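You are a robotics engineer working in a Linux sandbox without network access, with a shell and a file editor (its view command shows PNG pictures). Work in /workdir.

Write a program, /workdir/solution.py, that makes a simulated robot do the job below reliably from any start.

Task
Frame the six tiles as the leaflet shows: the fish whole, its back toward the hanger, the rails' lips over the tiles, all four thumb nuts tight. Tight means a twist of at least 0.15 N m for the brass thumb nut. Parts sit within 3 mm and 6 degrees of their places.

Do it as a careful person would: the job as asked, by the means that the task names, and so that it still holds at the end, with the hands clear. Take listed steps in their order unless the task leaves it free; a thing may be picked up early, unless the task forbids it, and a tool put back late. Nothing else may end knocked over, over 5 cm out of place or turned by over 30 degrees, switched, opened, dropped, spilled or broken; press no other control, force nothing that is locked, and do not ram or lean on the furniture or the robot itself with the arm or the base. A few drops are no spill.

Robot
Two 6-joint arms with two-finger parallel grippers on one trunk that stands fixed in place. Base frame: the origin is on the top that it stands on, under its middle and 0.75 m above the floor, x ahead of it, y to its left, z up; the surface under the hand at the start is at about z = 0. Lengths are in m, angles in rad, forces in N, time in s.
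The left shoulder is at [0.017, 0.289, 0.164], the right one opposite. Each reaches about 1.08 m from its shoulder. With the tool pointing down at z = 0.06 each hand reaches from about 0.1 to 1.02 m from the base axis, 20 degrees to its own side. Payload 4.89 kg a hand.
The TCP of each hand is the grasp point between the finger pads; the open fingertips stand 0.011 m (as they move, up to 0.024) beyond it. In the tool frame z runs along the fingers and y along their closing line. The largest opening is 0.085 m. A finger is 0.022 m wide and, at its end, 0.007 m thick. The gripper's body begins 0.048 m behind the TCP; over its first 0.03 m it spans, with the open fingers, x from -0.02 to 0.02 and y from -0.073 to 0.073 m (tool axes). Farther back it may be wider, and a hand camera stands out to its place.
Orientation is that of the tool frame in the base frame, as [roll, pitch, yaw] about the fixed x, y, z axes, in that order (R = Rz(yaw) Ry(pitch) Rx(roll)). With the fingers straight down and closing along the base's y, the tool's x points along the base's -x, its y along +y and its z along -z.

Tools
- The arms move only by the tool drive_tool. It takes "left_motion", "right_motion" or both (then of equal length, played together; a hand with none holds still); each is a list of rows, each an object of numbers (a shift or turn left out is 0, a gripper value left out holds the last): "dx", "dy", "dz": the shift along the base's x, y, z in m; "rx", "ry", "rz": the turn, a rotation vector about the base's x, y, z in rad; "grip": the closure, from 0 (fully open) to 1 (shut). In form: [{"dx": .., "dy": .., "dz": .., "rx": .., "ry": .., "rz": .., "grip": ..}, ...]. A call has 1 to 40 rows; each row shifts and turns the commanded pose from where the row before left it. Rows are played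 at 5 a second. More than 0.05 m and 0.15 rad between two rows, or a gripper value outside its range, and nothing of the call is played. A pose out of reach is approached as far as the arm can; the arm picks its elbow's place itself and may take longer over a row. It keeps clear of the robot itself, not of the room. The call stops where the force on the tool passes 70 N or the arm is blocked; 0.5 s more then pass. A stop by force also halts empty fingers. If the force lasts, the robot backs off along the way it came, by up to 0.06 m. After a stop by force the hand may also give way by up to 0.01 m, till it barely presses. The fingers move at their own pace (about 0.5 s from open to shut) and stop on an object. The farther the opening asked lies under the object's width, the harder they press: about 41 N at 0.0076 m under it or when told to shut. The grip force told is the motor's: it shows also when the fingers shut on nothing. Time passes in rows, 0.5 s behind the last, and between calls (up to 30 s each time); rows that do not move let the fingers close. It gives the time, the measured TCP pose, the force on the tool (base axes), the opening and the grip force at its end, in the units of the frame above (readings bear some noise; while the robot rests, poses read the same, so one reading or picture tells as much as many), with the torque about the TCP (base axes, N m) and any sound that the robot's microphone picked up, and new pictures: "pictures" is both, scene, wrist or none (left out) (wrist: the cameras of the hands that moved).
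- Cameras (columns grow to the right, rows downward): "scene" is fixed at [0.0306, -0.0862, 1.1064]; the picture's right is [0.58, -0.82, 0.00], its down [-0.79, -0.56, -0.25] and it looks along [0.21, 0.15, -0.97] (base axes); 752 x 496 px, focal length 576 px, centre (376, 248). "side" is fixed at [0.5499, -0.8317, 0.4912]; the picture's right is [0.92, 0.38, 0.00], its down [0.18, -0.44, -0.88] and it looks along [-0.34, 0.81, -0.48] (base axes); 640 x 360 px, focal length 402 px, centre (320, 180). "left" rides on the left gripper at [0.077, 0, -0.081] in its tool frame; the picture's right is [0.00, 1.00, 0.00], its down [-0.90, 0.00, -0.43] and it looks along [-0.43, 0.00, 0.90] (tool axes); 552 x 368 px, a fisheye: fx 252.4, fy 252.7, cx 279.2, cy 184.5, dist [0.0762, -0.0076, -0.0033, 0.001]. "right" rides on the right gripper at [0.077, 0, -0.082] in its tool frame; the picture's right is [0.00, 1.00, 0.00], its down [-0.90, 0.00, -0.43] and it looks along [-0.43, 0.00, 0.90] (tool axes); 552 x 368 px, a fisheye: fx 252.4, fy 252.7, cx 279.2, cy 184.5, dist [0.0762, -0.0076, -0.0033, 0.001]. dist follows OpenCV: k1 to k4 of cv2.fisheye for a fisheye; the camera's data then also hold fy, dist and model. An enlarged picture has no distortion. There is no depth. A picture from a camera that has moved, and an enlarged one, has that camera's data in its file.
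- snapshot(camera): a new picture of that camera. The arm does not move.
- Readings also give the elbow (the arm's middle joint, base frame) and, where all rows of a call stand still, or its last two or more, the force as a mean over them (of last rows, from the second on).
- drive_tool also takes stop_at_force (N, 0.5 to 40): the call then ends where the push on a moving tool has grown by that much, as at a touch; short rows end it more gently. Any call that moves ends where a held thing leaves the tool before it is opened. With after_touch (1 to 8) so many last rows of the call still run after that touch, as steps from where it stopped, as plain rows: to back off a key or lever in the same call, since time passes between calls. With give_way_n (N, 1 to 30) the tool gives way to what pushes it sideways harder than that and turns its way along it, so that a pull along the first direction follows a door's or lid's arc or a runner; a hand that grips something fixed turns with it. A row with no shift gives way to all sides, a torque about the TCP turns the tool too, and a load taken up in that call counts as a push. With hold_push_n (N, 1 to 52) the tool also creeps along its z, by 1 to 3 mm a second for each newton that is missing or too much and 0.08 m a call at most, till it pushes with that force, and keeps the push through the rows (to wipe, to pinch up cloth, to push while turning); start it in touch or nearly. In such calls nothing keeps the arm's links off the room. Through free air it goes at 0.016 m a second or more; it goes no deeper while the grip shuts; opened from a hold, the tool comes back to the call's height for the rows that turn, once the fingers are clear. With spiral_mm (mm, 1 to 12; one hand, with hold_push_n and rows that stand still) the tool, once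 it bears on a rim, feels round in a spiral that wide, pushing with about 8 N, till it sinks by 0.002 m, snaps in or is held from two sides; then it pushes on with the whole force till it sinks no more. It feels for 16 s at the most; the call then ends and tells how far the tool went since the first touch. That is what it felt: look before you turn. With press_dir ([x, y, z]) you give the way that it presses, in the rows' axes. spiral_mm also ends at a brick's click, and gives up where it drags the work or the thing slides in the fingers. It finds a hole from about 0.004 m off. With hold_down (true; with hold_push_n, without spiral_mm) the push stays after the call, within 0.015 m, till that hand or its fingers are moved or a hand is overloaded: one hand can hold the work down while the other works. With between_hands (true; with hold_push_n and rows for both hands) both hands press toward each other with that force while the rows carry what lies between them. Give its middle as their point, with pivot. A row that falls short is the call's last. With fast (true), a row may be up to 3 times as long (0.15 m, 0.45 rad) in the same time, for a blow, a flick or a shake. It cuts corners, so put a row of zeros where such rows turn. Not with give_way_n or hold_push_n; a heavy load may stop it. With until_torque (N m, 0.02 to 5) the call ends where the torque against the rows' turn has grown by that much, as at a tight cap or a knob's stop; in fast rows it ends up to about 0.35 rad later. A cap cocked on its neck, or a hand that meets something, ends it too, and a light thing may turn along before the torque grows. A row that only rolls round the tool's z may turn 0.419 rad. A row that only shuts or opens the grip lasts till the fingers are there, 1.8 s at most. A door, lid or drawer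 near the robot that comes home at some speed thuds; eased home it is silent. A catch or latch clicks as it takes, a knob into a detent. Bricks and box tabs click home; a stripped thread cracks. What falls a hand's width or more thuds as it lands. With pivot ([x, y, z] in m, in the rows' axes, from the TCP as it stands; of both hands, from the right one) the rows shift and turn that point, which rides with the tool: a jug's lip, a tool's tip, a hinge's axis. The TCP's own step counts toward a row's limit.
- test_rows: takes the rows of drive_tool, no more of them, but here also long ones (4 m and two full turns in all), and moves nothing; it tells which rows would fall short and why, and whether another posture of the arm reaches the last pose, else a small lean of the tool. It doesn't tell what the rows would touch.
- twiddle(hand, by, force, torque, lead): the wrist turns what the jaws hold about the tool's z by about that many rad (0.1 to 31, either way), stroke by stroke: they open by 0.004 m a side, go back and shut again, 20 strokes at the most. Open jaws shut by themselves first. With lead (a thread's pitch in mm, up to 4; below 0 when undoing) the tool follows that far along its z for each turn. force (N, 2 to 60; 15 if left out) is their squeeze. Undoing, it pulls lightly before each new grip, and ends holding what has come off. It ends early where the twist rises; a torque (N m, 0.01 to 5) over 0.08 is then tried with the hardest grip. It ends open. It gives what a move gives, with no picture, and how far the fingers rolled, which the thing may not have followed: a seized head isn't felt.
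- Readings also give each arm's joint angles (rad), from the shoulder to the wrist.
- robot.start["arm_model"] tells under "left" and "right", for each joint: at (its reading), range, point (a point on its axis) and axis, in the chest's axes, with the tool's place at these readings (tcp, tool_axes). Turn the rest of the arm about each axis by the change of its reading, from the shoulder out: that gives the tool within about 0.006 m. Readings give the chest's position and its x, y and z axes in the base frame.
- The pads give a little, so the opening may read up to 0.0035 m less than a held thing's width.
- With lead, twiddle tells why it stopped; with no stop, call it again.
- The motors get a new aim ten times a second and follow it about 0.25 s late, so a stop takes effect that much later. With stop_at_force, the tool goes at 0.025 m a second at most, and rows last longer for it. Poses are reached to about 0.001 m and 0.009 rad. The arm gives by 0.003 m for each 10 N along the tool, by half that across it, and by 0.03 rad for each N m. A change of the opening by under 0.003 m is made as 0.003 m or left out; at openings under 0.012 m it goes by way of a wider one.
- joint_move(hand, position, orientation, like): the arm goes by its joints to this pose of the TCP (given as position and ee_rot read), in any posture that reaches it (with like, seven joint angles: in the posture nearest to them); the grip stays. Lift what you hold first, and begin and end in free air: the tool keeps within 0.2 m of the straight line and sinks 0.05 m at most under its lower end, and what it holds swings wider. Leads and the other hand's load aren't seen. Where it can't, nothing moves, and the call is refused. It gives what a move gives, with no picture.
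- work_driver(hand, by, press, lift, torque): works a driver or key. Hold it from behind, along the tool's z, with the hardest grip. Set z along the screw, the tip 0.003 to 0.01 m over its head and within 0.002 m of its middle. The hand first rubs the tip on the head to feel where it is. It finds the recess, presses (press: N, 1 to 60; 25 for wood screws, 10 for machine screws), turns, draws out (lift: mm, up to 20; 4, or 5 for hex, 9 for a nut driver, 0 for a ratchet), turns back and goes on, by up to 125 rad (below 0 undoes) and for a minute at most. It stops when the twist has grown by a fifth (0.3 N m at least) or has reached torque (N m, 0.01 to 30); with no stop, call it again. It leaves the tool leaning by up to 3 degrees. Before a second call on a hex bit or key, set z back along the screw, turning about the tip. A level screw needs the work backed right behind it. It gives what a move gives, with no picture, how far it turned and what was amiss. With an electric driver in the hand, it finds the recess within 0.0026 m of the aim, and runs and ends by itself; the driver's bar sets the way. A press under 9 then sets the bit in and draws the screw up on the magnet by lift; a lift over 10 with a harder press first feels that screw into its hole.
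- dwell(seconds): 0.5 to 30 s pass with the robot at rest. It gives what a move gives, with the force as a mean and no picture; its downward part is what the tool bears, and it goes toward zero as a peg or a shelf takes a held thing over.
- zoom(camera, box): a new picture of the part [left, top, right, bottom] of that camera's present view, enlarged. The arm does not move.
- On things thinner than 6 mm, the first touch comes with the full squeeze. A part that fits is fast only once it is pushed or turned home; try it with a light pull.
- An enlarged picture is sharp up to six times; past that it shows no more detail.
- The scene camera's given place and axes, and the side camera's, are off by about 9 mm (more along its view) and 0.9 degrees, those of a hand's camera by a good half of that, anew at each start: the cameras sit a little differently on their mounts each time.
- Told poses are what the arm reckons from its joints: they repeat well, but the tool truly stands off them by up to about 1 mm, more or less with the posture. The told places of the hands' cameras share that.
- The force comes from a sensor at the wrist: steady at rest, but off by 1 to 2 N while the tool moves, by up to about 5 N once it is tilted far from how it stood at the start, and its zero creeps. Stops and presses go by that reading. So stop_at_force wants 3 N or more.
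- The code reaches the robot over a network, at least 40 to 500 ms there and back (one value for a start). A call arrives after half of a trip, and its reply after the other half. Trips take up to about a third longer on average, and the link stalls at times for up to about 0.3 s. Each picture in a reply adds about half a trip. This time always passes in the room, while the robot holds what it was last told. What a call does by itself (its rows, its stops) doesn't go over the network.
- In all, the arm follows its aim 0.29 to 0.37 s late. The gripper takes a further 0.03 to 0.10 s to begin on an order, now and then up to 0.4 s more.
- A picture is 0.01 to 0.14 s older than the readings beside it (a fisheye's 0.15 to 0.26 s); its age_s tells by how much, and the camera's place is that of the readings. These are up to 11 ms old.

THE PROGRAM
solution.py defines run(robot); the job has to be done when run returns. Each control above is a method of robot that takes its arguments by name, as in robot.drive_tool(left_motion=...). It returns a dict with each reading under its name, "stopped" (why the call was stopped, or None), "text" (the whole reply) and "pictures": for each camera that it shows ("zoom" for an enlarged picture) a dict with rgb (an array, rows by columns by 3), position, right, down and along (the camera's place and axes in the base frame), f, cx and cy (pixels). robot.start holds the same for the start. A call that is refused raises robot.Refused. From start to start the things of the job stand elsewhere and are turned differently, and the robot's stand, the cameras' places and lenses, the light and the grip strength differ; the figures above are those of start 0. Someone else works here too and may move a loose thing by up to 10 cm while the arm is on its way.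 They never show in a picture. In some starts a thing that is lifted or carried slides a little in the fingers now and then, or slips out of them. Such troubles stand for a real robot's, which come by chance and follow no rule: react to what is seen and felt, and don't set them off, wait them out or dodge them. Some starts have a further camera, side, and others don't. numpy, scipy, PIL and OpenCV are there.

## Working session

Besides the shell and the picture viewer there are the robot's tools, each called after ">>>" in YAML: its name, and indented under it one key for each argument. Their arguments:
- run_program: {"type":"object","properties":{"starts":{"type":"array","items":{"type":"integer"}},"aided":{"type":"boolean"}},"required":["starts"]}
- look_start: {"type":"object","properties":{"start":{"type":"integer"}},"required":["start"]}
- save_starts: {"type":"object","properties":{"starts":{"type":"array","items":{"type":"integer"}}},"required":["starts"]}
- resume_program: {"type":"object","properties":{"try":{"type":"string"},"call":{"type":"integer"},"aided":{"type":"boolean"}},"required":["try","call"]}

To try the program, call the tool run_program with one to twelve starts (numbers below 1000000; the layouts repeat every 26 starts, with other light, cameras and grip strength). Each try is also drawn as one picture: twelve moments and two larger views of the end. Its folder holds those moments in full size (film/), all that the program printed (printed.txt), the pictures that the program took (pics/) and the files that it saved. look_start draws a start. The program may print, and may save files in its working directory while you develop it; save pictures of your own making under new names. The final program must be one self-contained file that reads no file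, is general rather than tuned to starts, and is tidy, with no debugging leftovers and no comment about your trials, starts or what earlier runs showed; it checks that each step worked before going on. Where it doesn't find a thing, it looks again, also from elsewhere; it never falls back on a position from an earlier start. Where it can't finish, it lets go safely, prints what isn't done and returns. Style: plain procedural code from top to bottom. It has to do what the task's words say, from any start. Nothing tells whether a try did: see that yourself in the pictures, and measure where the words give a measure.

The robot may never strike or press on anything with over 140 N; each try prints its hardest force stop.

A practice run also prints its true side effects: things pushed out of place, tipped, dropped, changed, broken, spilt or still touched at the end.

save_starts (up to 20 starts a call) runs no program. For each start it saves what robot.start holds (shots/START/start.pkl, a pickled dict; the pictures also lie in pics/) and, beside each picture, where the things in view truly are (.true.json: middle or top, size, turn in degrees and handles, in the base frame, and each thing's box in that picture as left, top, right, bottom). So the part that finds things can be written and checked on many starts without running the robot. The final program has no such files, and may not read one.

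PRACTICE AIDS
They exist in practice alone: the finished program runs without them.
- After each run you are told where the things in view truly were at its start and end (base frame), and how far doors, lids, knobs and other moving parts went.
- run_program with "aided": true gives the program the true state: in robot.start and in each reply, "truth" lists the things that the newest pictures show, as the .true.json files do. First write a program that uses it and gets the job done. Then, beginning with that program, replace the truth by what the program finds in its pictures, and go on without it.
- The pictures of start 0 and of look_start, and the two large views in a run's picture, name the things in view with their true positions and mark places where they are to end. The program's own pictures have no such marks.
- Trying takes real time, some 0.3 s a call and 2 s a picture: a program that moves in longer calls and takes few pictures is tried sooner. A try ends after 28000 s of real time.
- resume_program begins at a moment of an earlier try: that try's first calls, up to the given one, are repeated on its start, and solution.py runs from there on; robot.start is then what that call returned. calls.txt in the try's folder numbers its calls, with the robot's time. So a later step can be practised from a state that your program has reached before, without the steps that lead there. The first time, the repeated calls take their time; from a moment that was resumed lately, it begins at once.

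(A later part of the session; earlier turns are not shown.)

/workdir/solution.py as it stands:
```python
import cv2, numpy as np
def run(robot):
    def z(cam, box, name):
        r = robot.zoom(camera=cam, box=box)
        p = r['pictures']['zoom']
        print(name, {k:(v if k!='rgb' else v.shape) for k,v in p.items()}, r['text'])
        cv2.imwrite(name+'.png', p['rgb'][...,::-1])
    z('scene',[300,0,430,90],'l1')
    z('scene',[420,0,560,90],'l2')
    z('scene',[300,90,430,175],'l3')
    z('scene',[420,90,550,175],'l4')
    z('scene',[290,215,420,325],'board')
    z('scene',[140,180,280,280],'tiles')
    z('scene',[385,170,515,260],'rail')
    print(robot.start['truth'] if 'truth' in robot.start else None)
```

View /workdir/tmp/a.png

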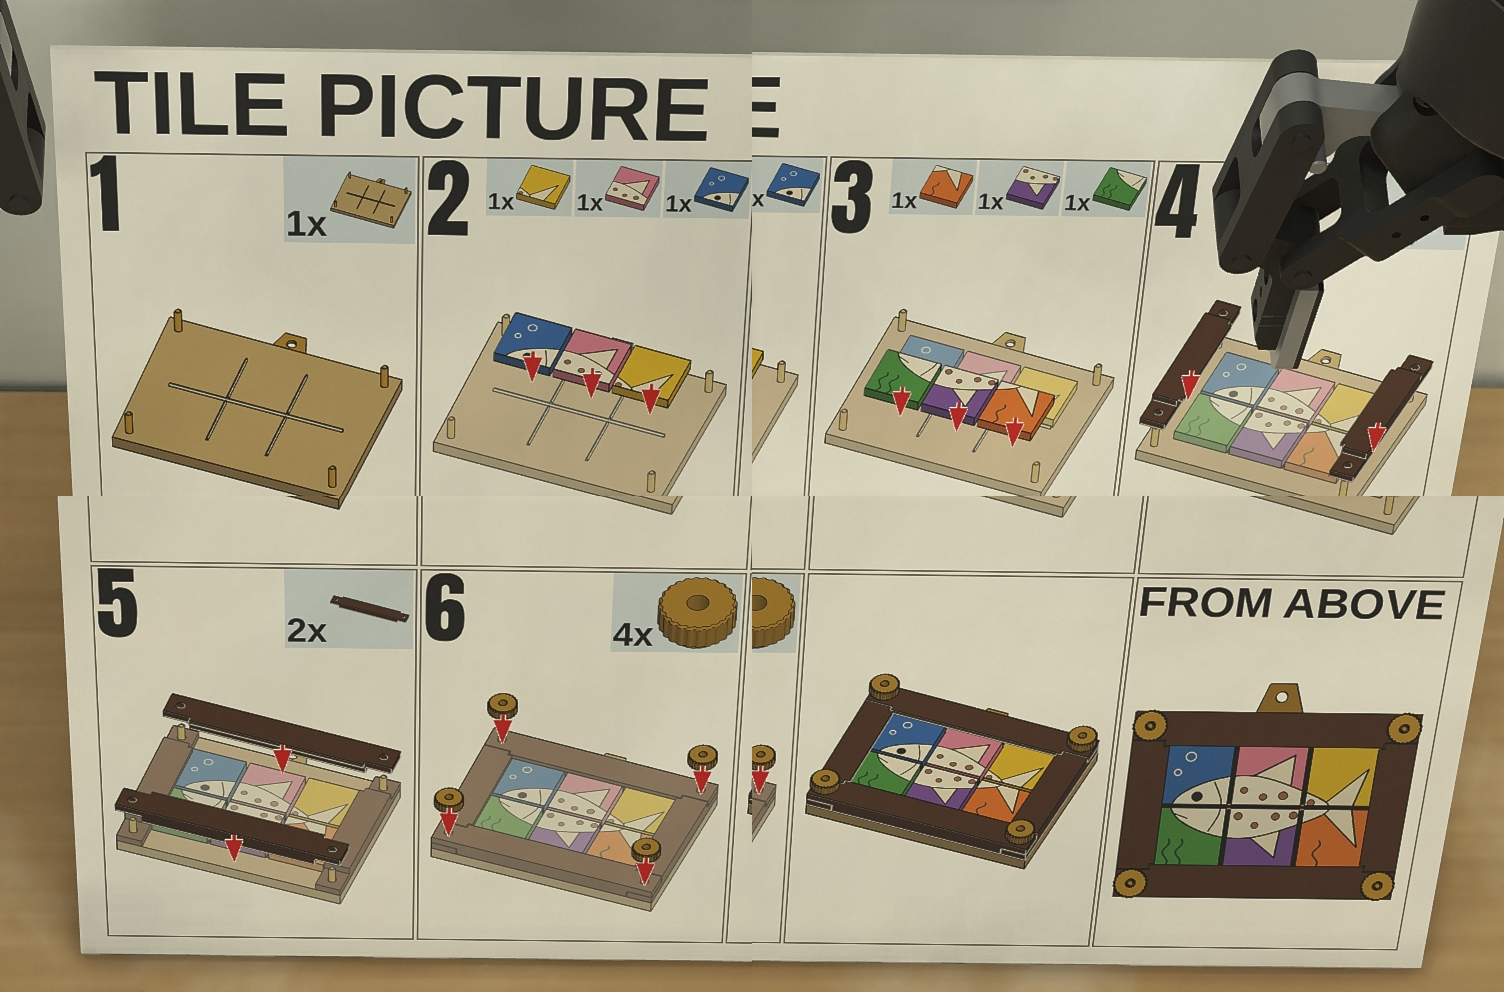

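View /workdir/tmp/b.png

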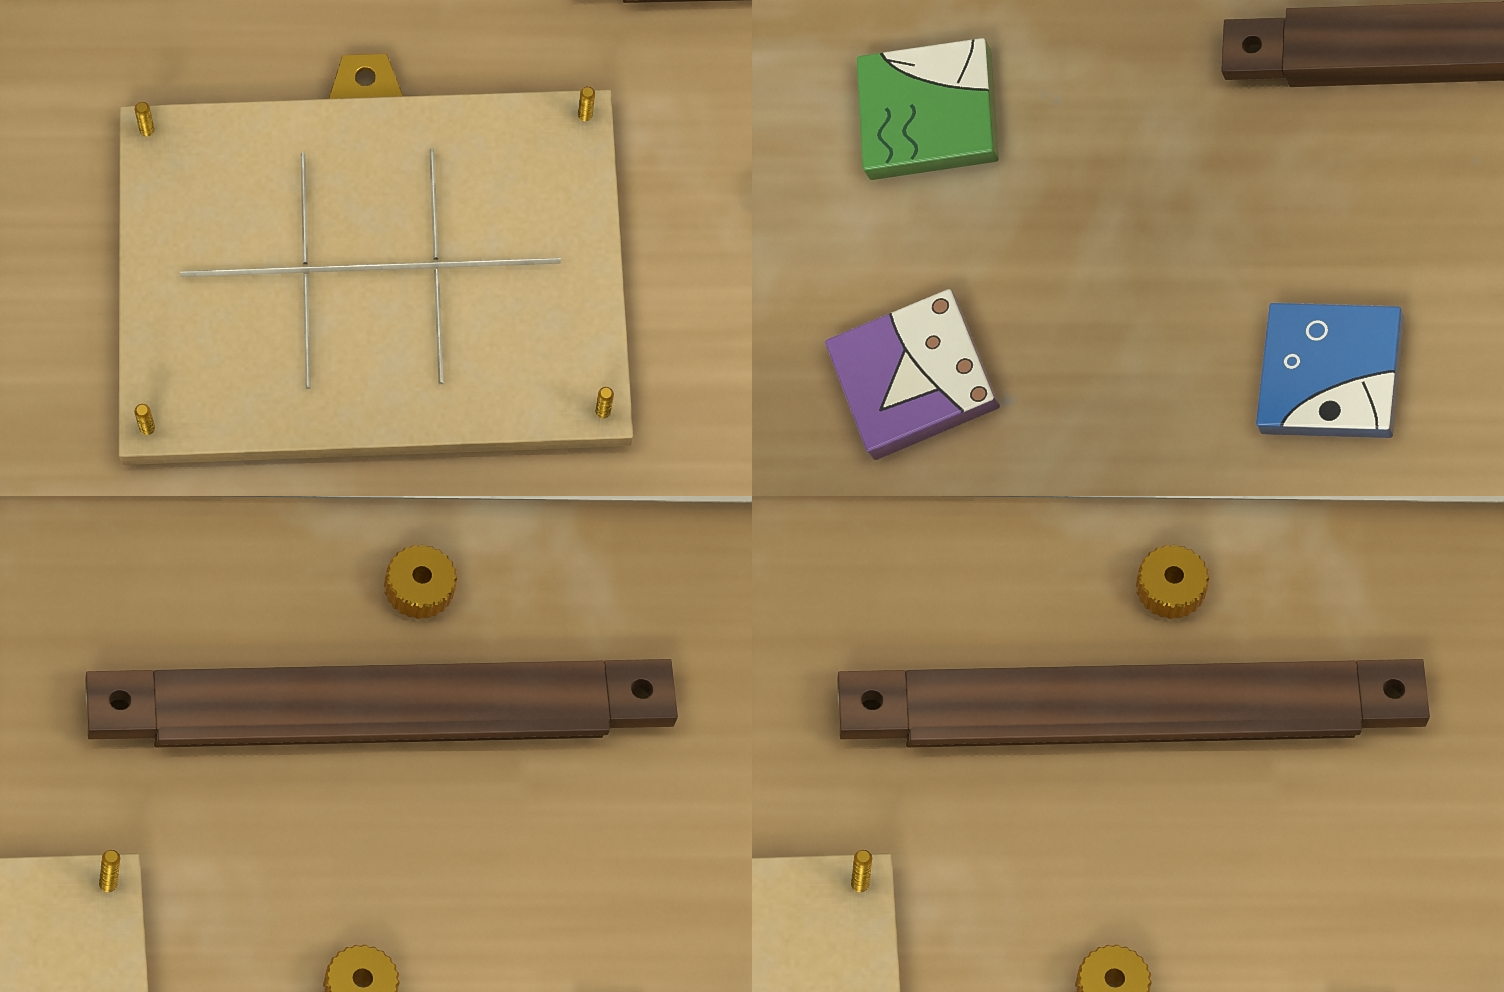

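```bash
cd /workdir; mkdir -p dev; cat > dev/base.py <<'E'
import cv2, numpy as np, time, pickle
from scipy.spatial.transform import Rotation as Rot
S={}
def down(yaw,tilt=0):
    return Rot.from_euler('z',yaw).as_matrix()@Rot.from_euler('y',tilt).as_matrix()@np.diag([-1.,1,-1])
def upd(r):
    S['r']=r; return r
def pose(h):
    r=S['r']; return np.array(r[h+'_position']),Rot.from_euler('xyz',r[h+'_ee_rot']).as_matrix()
def rows(h,p,R,grip=None,step=0.045):
    p0,R0=pose(h); d=np.array(p)-p0; w=Rot.from_matrix(R@R0.T).as_rotvec()
    n=int(max(1,np.ceil(np.linalg.norm(d)/step),np.ceil(np.linalg.norm(w)/0.14)))
    row=dict(zip(['dx','dy','dz','rx','ry','rz'],map(float,np.r_[d,w]/n)))
    if grip is not None: row['grip']=grip
    return [dict(row) for _ in range(n)]
def go(robot,h,p,R,grip=None,step=0.045,settle=2,**k):
    t=time.time()
    r=upd(robot.drive_tool(**{h+'_motion':rows(h,p,R,grip,step)+[{}]*settle},**k))
    p1,R1=pose(h)
    print('go',h,np.round(p,4),'err',np.round((p1-p)*1000,1),np.round(Rot.from_matrix(R1@R.T).as_rotvec()*1000,1),'F',r[h+'_ft_force'],'gap',r[h+'_finger_gap'],'clk',r['clock'],r['stopped'],'real %.1f'%(time.time()-t))
    return r
E
cat dev/base.py > solution.py; cat >> solution.py <<'E'
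def run(robot):
    upd(robot.start)
    go(robot,'left',[0.40,0.40,0.35],down(0))
    go(robot,'right',[0.40,-0.3,0.30],down(0))
    r=go(robot,'right',[0.33,-0.015,0.15],down(0),pictures='both')
    print(r['text'])
    print({k:v for k,v in r.items() if k not in('text','pictures')})
    for box in ([0,0,552,368],[138,0,414,184],[400,0,552,100]):
        z=robot.zoom(camera='right',box=box); p=z['pictures']['zoom']
        print({k:(v if k!='rgb' else v.shape) for k,v in p.items()},z['text'])
    print({k:(v if k!='rgb' else v.shape) for k,v in r['pictures']['right'].items()})
    r=go(robot,'right',[0.33,-0.015,0.07],down(0),pictures='wrist')
    r=go(robot,'right',[0.33,-0.015,0.07],down(0),grip=0.45,pictures='wrist')
    r=go(robot,'right',[0.33,-0.015,0.07],down(0),grip=0.7,pictures='wrist')
    r=go(robot,'right',[0.33,-0.015,0.07],down(0),grip=1,pictures='wrist')
    print(robot.test_rows(right_motion=[{'dx':-0.25,'dy':0.05}]))
    print(robot.test_rows(right_motion=[{'dx':-0.33,'dy':0.0}]))
    print(robot.test_rows(right_motion=[{'dx':-0.25,'dy':0.3}]))
    print(robot.test_rows(right_motion=[{'rz':2.0},{'rz':2.0}]))
    r=go(robot,'right',[0.40,-0.3,0.30],down(0),grip=0)
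    p=robot.start['pictures']['side']
    def box(P,w):
        d=np.array(P)-p['position']; u=p['cx']+p['f']*d@p['right']/(d@p['along']); v=p['cy']+p['f']*d@p['down']/(d@p['along'])
        return [u-w,v-w*0.56,u+w,v+w*0.56]
    for P,w in (([0.312,-0.015,0.01],70),([0.257,-0.259,0.01],70),([0.432,-0.193,0.01],70),([0.333,-0.182,0.007],50),([0,0,0.08],120)):
        robot.zoom(camera='side',box=[int(x) for x in box(P,w)])
E
```

```text
(no output)
```

>>> run_program:
  starts: [17]

```text
start 17: the program ran to its end; ended at 17 s after 20 calls; force stops 0; side effects: none; picture: runs/004_start17/film.png
truly, at the start (base frame, m): picture backboard middle [0.312, -0.015, 0.019], turned -88.0 degrees; blue picture tile middle [0.342, 0.17, 0.005], turned -92.0 degrees; pink picture tile middle [0.126, 0.069, 0.005], turned -173.0 degrees; yellow picture tile middle [0.146, 0.169, 0.005], turned 41.0 degrees; green picture tile middle [0.446, 0.327, 0.005], turned -80.0 degrees; purple picture tile middle [0.34, 0.32, 0.005], turned -154.0 degrees; orange picture tile middle [0.048, 0.163, 0.005], turned -34.0 degrees; short frame rail middle [0.115, -0.094, 0.008], turned -23.0 degrees; long frame rail middle [0.474, 0.119, 0.008], turned -88.0 degrees; short frame rail middle [0.257, -0.259, 0.008], turned 177.0 degrees; long frame rail middle [0.432, -0.193, 0.008], turned 92.0 degrees; brass thumb nut middle [0.333, -0.182, 0.007], turned -151.0 degrees; brass thumb nut middle [0.118, -0.27, 0.007], turned 179.0 degrees; brass thumb nut middle [0.469, -0.448, 0.007], turned 45.0 degrees; brass thumb nut middle [0.48, -0.208, 0.007], turned -73.0 degrees; tile picture leaflet middle [0.611, -0.149, 0.133], turned -91.0 degrees
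truly, at the end (base frame, m): picture backboard middle [0.312, -0.015, 0.019], turned -88.0 degrees; blue picture tile middle [0.342, 0.17, 0.005], turned -92.0 degrees; pink picture tile middle [0.126, 0.069, 0.005], turned -173.0 degrees; yellow picture tile middle [0.146, 0.169, 0.005], turned 41.0 degrees; green picture tile middle [0.446, 0.327, 0.005], turned -80.0 degrees; purple picture tile middle [0.34, 0.32, 0.005], turned -154.0 degrees; orange picture tile middle [0.048, 0.163, 0.005], turned -34.0 degrees; short frame rail middle [0.115, -0.094, 0.008], turned -23.0 degrees; long frame rail middle [0.474, 0.119, 0.008], turned -88.0 degrees; short frame rail middle [0.257, -0.259, 0.008], turned 177.0 degrees; long frame rail middle [0.432, -0.193, 0.008], turned 92.0 degrees; brass thumb nut middle [0.333, -0.182, 0.007], turned -151.0 degrees; brass thumb nut middle [0.118, -0.27, 0.007], turned 179.0 degrees; brass thumb nut middle [0.469, -0.448, 0.007], turned 45.0 degrees; brass thumb nut middle [0.48, -0.208, 0.007], turned -73.0 degrees; tile picture leaflet middle [0.611, -0.149, 0.133], turned -91.0 degrees
s an f, cx and cy of its own
{'position': array([ 0.2525, -0.0149,  0.2318]), 'right': array([ 0.0069,  1.    , -0.0019]), 'down': array([ 0.9018, -0.0054,  0.4322]), 'along': array([ 0.4322, -0.0047, -0.9018]), 'f': 310.6, 'cx': -114.2, 'cy': 665.8, 'age_s': 0.176, 'rgb': (552, 552, 3)} 1.23 times; it has an f, cx and cy of its own
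{'position': array([ 0.2524, -0.0149,  0.2318]), 'right': array([ 0.0069,  1.    , -0.0024]), 'down': array([ 0.9018, -0.0051,  0.4321]), 'along': array([ 0.4321, -0.0051, -0.9018]), 'f': 252.4, 'cx': 279.2, 'cy': 184.5, 'fy': 252.7, 'dist': array([ 0.0762, -0.0076, -0.0033,  0.001 ]), 'model': 'fisheye', 'age_s': 0.189, 'rgb': (368, 552, 3)}
go right [ 0.33  -0.015  0.07 ] err [-0.1  0.1  0.3] [0.6 6.  1.6] F [-0.2, 0.0, 0.7] gap 0.0852 clk 9.2 None real 0.9
go right [ 0.33  -0.015  0.07 ] err [-0.2  0.1  0.3] [ 0.4 -4.   1.6] F [-0.4, -0.3, 0.6] gap 0.0473 clk 10.5 None real 0.8
go right [ 0.33  -0.015  0.07 ] err [-0.2  0.   0.3] [ 0.4 -4.   1.6] F [-0.2, 0.0, 0.7] gap 0.0252 clk 11.9 None real 0.7
go right [ 0.33  -0.015  0.07 ] err [ 0.9  0.1 -0.8] [-0.4  5.   1.6] F [-0.5, 0.0, 0.7] gap 0.0 clk 13.3 None real 0.8
{'stopped': None, 'text': 'every row is in reach', 'every row is in reach': '', 'pictures': {}}
{'stopped': None, 'text': "right hand would fall short: row 1 (row 1: the arm would meet the robot's body; short by 0.097 m and 0.0 rad; no clear posture reaches the last pose from here)", 'right hand would fall short': "row 1 (row 1: the arm would meet the robot's body; short by 0.097 m and 0.0 rad; no clear posture reaches the last pose from here)", 'pictures': {}}
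{'stopped': None, 'text': 'right hand would fall short: row 1 (row 1: the arm would meet the other arm; short by 0.147 m and 0.0 rad; no clear posture reaches the last pose from here)', 'right hand would fall short': 'row 1 (row 1: the arm would meet the other arm; short by 0.147 m and 0.0 rad; no clear posture reaches the last pose from here)', 'pictures': {}}
{'stopped': None, 'text': 'right hand would fall short: row 2 (row 2: joint 6 at its end (1 is at the shoulder); short by 0.001 m and 0.227 rad; another posture of the arm reaches the last pose)', 'right hand would fall short': 'row 2 (row 2: joint 6 at its end (1 is at the shoulder); short by 0.001 m and 0.227 rad; another posture of the arm reaches the last pose)', 'pictures': {}}
go right [ 0.4 -0.3  0.3] err [-0.4 -0.6 -0.3] [-1.6  2.  -5.6] F [-0.2, 0.1, -0.3] gap 0.0847 clk 16.5 None real 0.7
```

```bash
cd /workdir/runs; d=$(ls -d * | tail -1); echo $d; cat $d/printed.txt; ls $d/pics/*.png
```

```text
004_start17
go left [0.4  0.4  0.35] err [-0.6 -0.5 -0.3] [0.4 0.  1.6] F [0.4, -0.1, 0.1] gap 0.0852 clk 2.5 None real 0.6
go right [ 0.4 -0.3  0.3] err [ 0.2 -0.6 -0.4] [1.6 2.  3.6] F [0.1, -0.4, 0.0] gap 0.0852 clk 4.5 None real 0.4
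go right [ 0.33  -0.015  0.15 ] err [-0.6 -0.2  0.3] [-1.6 -4.  -6.6] F [-0.4, -0.2, 0.7] gap 0.0852 clk 7.2 None real 1.4
clock: 7.2
left_position: [0.3995, 0.3995, 0.3497]
left_ee_rot: [-3.142, 0.0, -3.14]
left_ft_force: [0.3, 0.0, 0.0]
left_mean force: [0.2, -0.04, 0.14]
left_moment: [0.01, 0.03, -0.01]
left_finger_gap: 0.0852
left_finger_force: 0.0
left_joint angles: [-0.346, -0.429, 0.0, 1.895, 1.464, 1.571, -0.344]
left_elbow: [-0.1039, 0.3541, 0.5501]
right_position: [0.3294, -0.0152, 0.1503]
right_ee_rot: [-3.14, 0.004, 3.135]
right_ft_force: [-0.4, -0.2, 0.7]
right_mean force: [-0.1, 0.53, 0.31]
right_moment: [0.04, -0.08, 0.01]
right_finger_gap: 0.0852
right_finger_force: 0.0
right_joint angles: [0.705, 0.065, 0.0, 2.028, 2.096, 1.574, 0.712]
right_elbow: [0.0768, -0.3971, 0.588]
right joints allow a turn about the tool's z of: [2.269, -3.665]
chest position: [0.0001, -0.0, 0.1639]
chest axes: [[1.0, 0.0, 0.0], [0.0, 1.0, 0.0], [0.0, 0.0, 1.0]]
{'stopped': None, 'clock': 7.2, 'left_position': [0.3995, 0.3995, 0.3497], 'left_ee_rot': [-3.142, 0.0, -3.14], 'left_ft_force': [0.3, 0.0, 0.0], 'left_mean force': [0.2, -0.04, 0.14], 'left_moment': [0.01, 0.03, -0.01], 'left_finger_gap': 0.0852, 'left_finger_force': 0.0, 'left_joint angles': [-0.346, -0.429, 0.0, 1.895, 1.464, 1.571, -0.344], 'left_elbow': [-0.1039, 0.3541, 0.5501], 'right_position': [0.3294, -0.0152, 0.1503], 'right_ee_rot': [-3.14, 0.004, 3.135], 'right_ft_force': [-0.4, -0.2, 0.7], 'right_mean force': [-0.1, 0.53, 0.31], 'right_moment': [0.04, -0.08, 0.01], 'right_finger_gap': 0.0852, 'right_finger_force': 0.0, 'right_joint angles': [0.705, 0.065, 0.0, 2.028, 2.096, 1.574, 0.712], 'right_elbow': [0.0768, -0.3971, 0.588], "right joints allow a turn about the tool's z of": [2.269, -3.665], 'chest position':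 [0.0001, -0.0, 0.1639], 'chest axes': [[1.0, 0.0, 0.0], [0.0, 1.0, 0.0], [0.0, 0.0, 1.0]]}
{'position': array([ 0.2525, -0.0149,  0.2318]), 'right': array([ 0.0069,  1.    , -0.0021]), 'down': array([ 0.9018, -0.0052,  0.4321]), 'along': array([ 0.4321, -0.0048, -0.9018]), 'f': 128.7, 'cx': 275.8, 'cy': 275.8, 'age_s': 0.186, 'rgb': (552, 552, 3)} 0.51 times; it has an f, cx and cy of its own
{'position': array([ 0.2525, -0.0149,  0.2318]), 'right': array([ 0.0069,  1.    , -0.002 ]), 'down': array([ 0.9018, -0.0053,  0.4322]), 'along': array([ 0.4321, -0.0047, -0.9018]), 'f': 390.8, 'cx': 283.6, 'cy': 461.4, 'age_s': 0.186, 'rgb': (552, 552, 3)} 1.55 times; it has an f, cx and cy of its own
{'position': array([ 0.2525, -0.0149,  0.2318]), 'right': array([ 0.0069,  1.    , -0.0019]), 'down': array([ 0.9018, -0.0054,  0.4322]), 'along': array([ 0.4322, -0.0047, -0.9018]), 'f': 310.6, 'cx': -114.2, 'cy': 665.8, 'age_s': 0.176, 'rgb': (552, 552, 3)} 1.23 times; it has an f, cx and cy of its own
{'position': array([ 0.2524, -0.0149,  0.2318]), 'right': array([ 0.0069,  1.    , -0.0024]), 'down': array([ 0.9018, -0.0051,  0.4321]), 'along': array([ 0.4321, -0.0051, -0.9018]), 'f': 252.4, 'cx': 279.2, 'cy': 184.5, 'fy': 252.7, 'dist': array([ 0.0762, -0.0076, -0.0033,  0.001 ]), 'model': 'fisheye', 'age_s': 0.189, 'rgb': (368, 552, 3)}
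go right [ 0.33  -0.015  0.07 ] err [-0.1  0.1  0.3] [0.6 6.  1.6] F [-0.2, 0.0, 0.7] gap 0.0852 clk 9.2 None real 0.9
go right [ 0.33  -0.015  0.07 ] err [-0.2  0.1  0.3] [ 0.4 -4.   1.6] F [-0.4, -0.3, 0.6] gap 0.0473 clk 10.5 None real 0.8
go right [ 0.33  -0.015  0.07 ] err [-0.2  0.   0.3] [ 0.4 -4.   1.6] F [-0.2, 0.0, 0.7] gap 0.0252 clk 11.9 None real 0.7
go right [ 0.33  -0.015  0.07 ] err [ 0.9  0.1 -0.8] [-0.4  5.   1.6] F [-0.5, 0.0, 0.7] gap 0.0 clk 13.3 None real 0.8
{'stopped': None, 'text': 'every row is in reach', 'every row is in reach': '', 'pictures': {}}
{'stopped': None, 'text': "right hand would fall short: row 1 (row 1: the arm would meet the robot's body; short by 0.097 m and 0.0 rad; no clear posture reaches the last pose from here)", 'right hand would fall short': "row 1 (row 1: the arm would meet the robot's body; short by 0.097 m and 0.0 rad; no clear posture reaches the last pose from here)", 'pictures': {}}
{'stopped': None, 'text': 'right hand would fall short: row 1 (row 1: the arm would meet the other arm; short by 0.147 m and 0.0 rad; no clear posture reaches the last pose from here)', 'right hand would fall short': 'row 1 (row 1: the arm would meet the other arm; short by 0.147 m and 0.0 rad; no clear posture reaches the last pose from here)', 'pictures': {}}
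{'stopped': None, 'text': 'right hand would fall short: row 2 (row 2: joint 6 at its end (1 is at the shoulder); short by 0.001 m and 0.227 rad; another posture of the arm reaches the last pose)', 'right hand would fall short': 'row 2 (row 2: joint 6 at its end (1 is at the shoulder); short by 0.001 m and 0.227 rad; another posture of the arm reaches the last pose)', 'pictures': {}}
go right [ 0.4 -0.3  0.3] err [-0.4 -0.6 -0.3] [-1.6  2.  -5.6] F [-0.2, 0.1, -0.3] gap 0.0847 clk 16.5 None real 0.7
004_start17/pics/000_left.png
004_start17/pics/000_right.png
004_start17/pics/000_scene.png
004_start17/pics/000_side.png
004_start17/pics/003_right.png
004_start17/pics/003_scene.png
004_start17/pics/004_zoom.png
004_start17/pics/005_zoom.png
004_start17/pics/006_zoom.png
004_start17/pics/007_right.png
004_start17/pics/008_right.png
004_start17/pics/009_right.png
004_start17/pics/010_right.png
004_start17/pics/017_zoom.png
004_start17/pics/018_zoom.png
004_start17/pics/019_zoom.png
004_start17/pics/020_zoom.png
004_start17/pics/021_zoom.png
```

```bash
cd /workdir; cat > dev/tile.py <<'E'
import sys,cv2,numpy as np
def tile(ims,cols,scale=1):
    ims=[cv2.resize(i,None,fx=scale,fy=scale,interpolation=cv2.INTER_CUBIC if scale>1 else cv2.INTER_AREA) for i in ims]
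    H=max(i.shape[0] for i in ims);W=max(i.shape[1] for i in ims)
    rows=(len(ims)+cols-1)//cols
    o=np.zeros((rows*H,cols*W,3),np.uint8)
    for k,i in enumerate(ims): o[k//cols*H:k//cols*H+i.shape[0],k%cols*W:k%cols*W+i.shape[1]]=i
    return o
if __name__=='__main__':
    cv2.imwrite(sys.argv[1],tile([cv2.imread(f) for f in sys.argv[4:]],int(sys.argv[2]),float(sys.argv[3])))
E
P=runs/004_start17/pics; python3 dev/tile.py tmp/a.png 3 1 $P/003_right.png $P/007_right.png $P/008_right.png $P/009_right.png $P/010_right.png $P/005_zoom.png; python3 dev/tile.py tmp/b.png 2 1 $P/017_zoom.png $P/018_zoom.png $P/019_zoom.png $P/020_zoom.png $P/021_zoom.png
```

```text
(no output)
```

View /workdir/tmp/a.png

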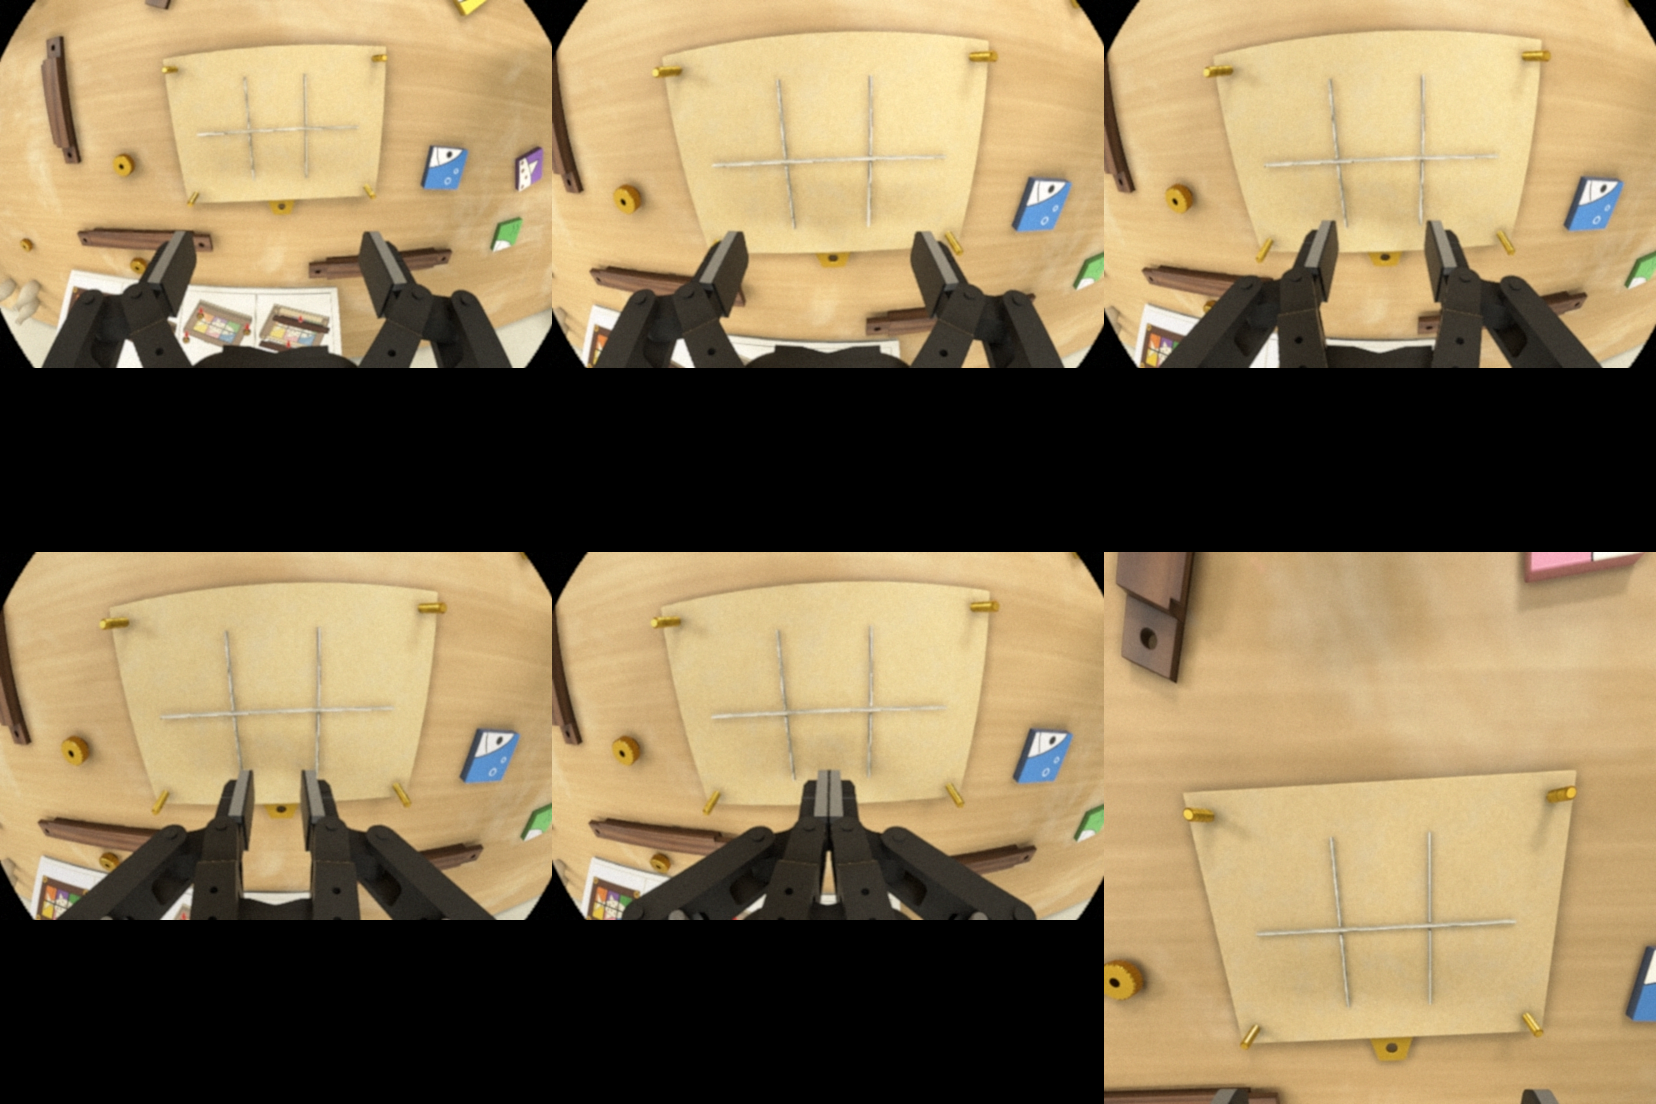

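View /workdir/tmp/b.png

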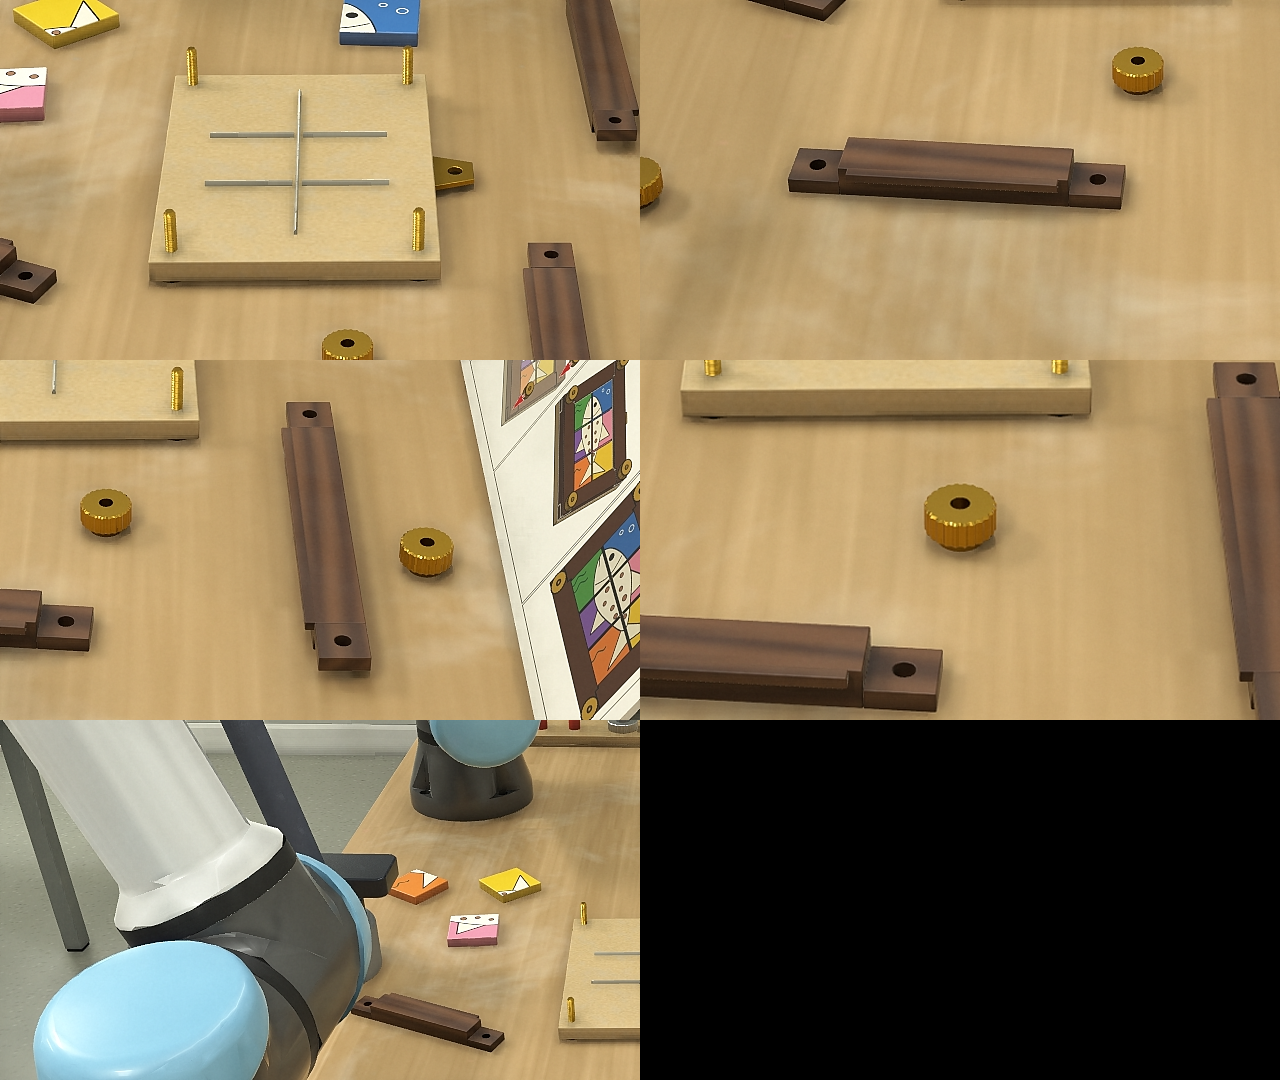

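```bash
cd /workdir; cat dev/base.py > solution.py; cat >> solution.py <<'E'
def run(robot):
    upd(robot.start)
    go(robot,'left',[0.40,0.40,0.35],down(0))
    go(robot,'right',[0.40,-0.3,0.30],down(0))
    r=go(robot,'right',[0.33,-0.015,0.15],down(0))
    def show(tag):
        p,R=pose('right'); print(tag,np.round((p-p0)*1000,1),np.round(Rot.from_matrix(R@R0.T).as_rotvec()*1000,0),S['r']['right_joint angles'])
    p0,R0=np.array([0.33,-0.015,0.15]),down(0)
    for i in range(3):
        upd(robot.drive_tool(right_motion=[{}]*3)); show('still')
    for ax,st,n in (('dx',0.0003,10),('dy',0.0003,10),('dz',0.0003,6),('rz',0.002,8)):
        c=0
        for s in [1]*n+[-1]*n:
            c+=s*st
            upd(robot.drive_tool(right_motion=[{ax:s*st},{}])); show('%s %.1f'%(ax,c*1000))
    for k in range(3):
        upd(robot.drive_tool(right_motion=[{'dz':0.02},{}])); show('up')
        upd(robot.drive_tool(right_motion=[{'dz':-0.02},{}])); show('down')
    for k in range(2):
        upd(robot.drive_tool(right_motion=[{'dx':0.02},{}])); show('x')
        upd(robot.drive_tool(right_motion=[{'dx':-0.02},{}])); show('back')
    upd(robot.dwell(seconds=3)); show('dwell')
E
```

```text
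(no output)
```

>>> run_program:
  starts: [17]

```text
start 17: the program ran to its end; ended at 104 s after 85 calls; force stops 0; side effects: none; picture: runs/005_start17/film.png
truly, at the start (base frame, m): picture backboard middle [0.312, -0.015, 0.019], turned -88.0 degrees; blue picture tile middle [0.342, 0.17, 0.005], turned -92.0 degrees; pink picture tile middle [0.126, 0.069, 0.005], turned -173.0 degrees; yellow picture tile middle [0.146, 0.169, 0.005], turned 41.0 degrees; green picture tile middle [0.446, 0.327, 0.005], turned -80.0 degrees; purple picture tile middle [0.34, 0.32, 0.005], turned -154.0 degrees; orange picture tile middle [0.048, 0.163, 0.005], turned -34.0 degrees; short frame rail middle [0.115, -0.094, 0.008], turned -23.0 degrees; long frame rail middle [0.474, 0.119, 0.008], turned -88.0 degrees; short frame rail middle [0.257, -0.259, 0.008], turned 177.0 degrees; long frame rail middle [0.432, -0.193, 0.008], turned 92.0 degrees; brass thumb nut middle [0.333, -0.182, 0.007], turned -151.0 degrees; brass thumb nut middle [0.118, -0.27, 0.007], turned 179.0 degrees; brass thumb nut middle [0.469, -0.448, 0.007], turned 45.0 degrees; brass thumb nut middle [0.48, -0.208, 0.007], turned -73.0 degrees; tile picture leaflet middle [0.611, -0.149, 0.133], turned -91.0 degrees
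truly, at the end (base frame, m): picture backboard middle [0.312, -0.015, 0.019], turned -88.0 degrees; blue picture tile middle [0.342, 0.17, 0.005], turned -92.0 degrees; pink picture tile middle [0.126, 0.069, 0.005], turned -173.0 degrees; yellow picture tile middle [0.146, 0.169, 0.005], turned 41.0 degrees; green picture tile middle [0.446, 0.327, 0.005], turned -80.0 degrees; purple picture tile middle [0.34, 0.32, 0.005], turned -154.0 degrees; orange picture tile middle [0.048, 0.163, 0.005], turned -34.0 degrees; short frame rail middle [0.115, -0.094, 0.008], turned -23.0 degrees; long frame rail middle [0.474, 0.119, 0.008], turned -88.0 degrees; short frame rail middle [0.257, -0.259, 0.008], turned 177.0 degrees; long frame rail middle [0.432, -0.193, 0.008], turned 92.0 degrees; brass thumb nut middle [0.333, -0.182, 0.007], turned -151.0 degrees; brass thumb nut middle [0.118, -0.27, 0.007], turned 179.0 degrees; brass thumb nut middle [0.469, -0.448, 0.007], turned 45.0 degrees; brass thumb nut middle [0.48, -0.208, 0.007], turned -73.0 degrees; tile picture leaflet middle [0.611, -0.149, 0.133], turned -91.0 degrees
4, 0.712]
dz 0.6 [-0.6  0.2  0.5] [-1. -4. -7.] [0.707, 0.066, 0.0, 2.028, 2.096, 1.574, 0.712]
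dz 0.3 [-0.6  0.2  0.5] [-1. -4. -7.] [0.707, 0.066, 0.0, 2.028, 2.096, 1.574, 0.712]
dz 0.0 [-0.5  0.3 -0.7] [-1. -4. -7.] [0.707, 0.068, 0.0, 2.03, 2.1, 1.574, 0.712]
rz 2.0 [-0.4  0.3 -0.7] [-1. -4. -7.] [0.707, 0.068, 0.0, 2.03, 2.1, 1.574, 0.712]
rz 4.0 [-0.5  0.3 -0.7] [-1. -4. -7.] [0.707, 0.068, 0.0, 2.03, 2.1, 1.574, 0.712]
rz 6.0 [-0.5  0.3 -0.7] [ 1. -3.  2.] [0.707, 0.068, 0.0, 2.03, 2.1, 1.574, 0.703]
rz 8.0 [-0.5  0.3 -0.7] [ 1. -3.  2.] [0.707, 0.068, 0.0, 2.03, 2.1, 1.573, 0.703]
rz 10.0 [-0.5  0.3 -0.7] [ 1. -3.  2.] [0.707, 0.068, 0.0, 2.03, 2.1, 1.573, 0.703]
rz 12.0 [-0.5  0.3 -0.7] [ 1. -3.  2.] [0.707, 0.068, 0.0, 2.03, 2.1, 1.573, 0.703]
rz 14.0 [-0.5  0.3 -0.7] [-1. -3. 10.] [0.707, 0.068, 0.0, 2.03, 2.1, 1.573, 0.695]
rz 16.0 [-0.5  0.3 -0.7] [-1. -3. 10.] [0.707, 0.068, 0.0, 2.03, 2.1, 1.573, 0.695]
rz 14.0 [-0.5  0.3 -0.7] [-1. -3. 10.] [0.707, 0.068, 0.0, 2.03, 2.1, 1.573, 0.695]
rz 12.0 [-0.5  0.3 -0.7] [-1. -3. 10.] [0.707, 0.068, 0.0, 2.03, 2.1, 1.573, 0.695]
rz 10.0 [-0.5  0.3 -0.8] [ 1. -3.  2.] [0.707, 0.068, 0.0, 2.03, 2.1, 1.574, 0.703]
rz 8.0 [-0.5  0.3 -0.8] [ 1. -3.  2.] [0.707, 0.068, 0.0, 2.03, 2.1, 1.574, 0.703]
rz 6.0 [-0.5  0.3 -0.8] [ 1. -3.  2.] [0.707, 0.068, 0.0, 2.03, 2.1, 1.574, 0.703]
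rz 4.0 [-0.4  0.3 -0.8] [ 1. -3.  2.] [0.707, 0.068, 0.0, 2.03, 2.1, 1.574, 0.703]
rz 2.0 [-0.4  0.3 -0.8] [ 1. -3.  2.] [0.707, 0.068, 0.0, 2.03, 2.1, 1.574, 0.703]
rz 0.0 [-0.5  0.2 -0.8] [-2. -4. -7.] [0.707, 0.068, 0.0, 2.03, 2.1, 1.574, 0.712]
up [-0.7  0.1 19.5] [ 1. -4. -7.] [0.707, 0.042, 0.0, 1.998, 2.042, 1.574, 0.712]
down [-0.5  0.4 -0.4] [-2. -4. -7.] [0.707, 0.068, 0.0, 2.03, 2.098, 1.574, 0.712]
up [-0.5  0.2 19.9] [ 1. -4. -7.] [0.707, 0.042, 0.0, 1.998, 2.042, 1.574, 0.712]
down [-0.4  0.3 -0.3] [-2. -4. -7.] [0.707, 0.068, 0.0, 2.028, 2.098, 1.574, 0.712]
up [-0.5 -0.1 19.7] [ 1. -4. -7.] [0.707, 0.042, 0.0, 1.997, 2.04, 1.574, 0.712]
down [-0.3  0.3 -0.6] [-2. -4. -7.] [0.707, 0.068, 0.0, 2.028, 2.098, 1.574, 0.712]
x [19.3  0.2 -0.7] [-2. -2. -7.] [0.679, 0.094, 0.0, 2.0, 2.094, 1.573, 0.686]
back [-0.4  0.4 -0.9] [ 1. -4. -7.] [0.707, 0.068, 0.0, 2.03, 2.1, 1.574, 0.712]
x [19.   0.3 -0.6] [-2. -2. -7.] [0.681, 0.094, 0.0, 2.0, 2.096, 1.573, 0.686]
back [-0.3  0.4 -0.8] [ 1. -4. -7.] [0.707, 0.068, 0.0, 2.03, 2.1, 1.574, 0.712]
dwell [-0.2  0.4 -0.8] [ 1. -4. -7.] [0.707, 0.068, 0.0, 2.03, 2.098, 1.574, 0.712]
```

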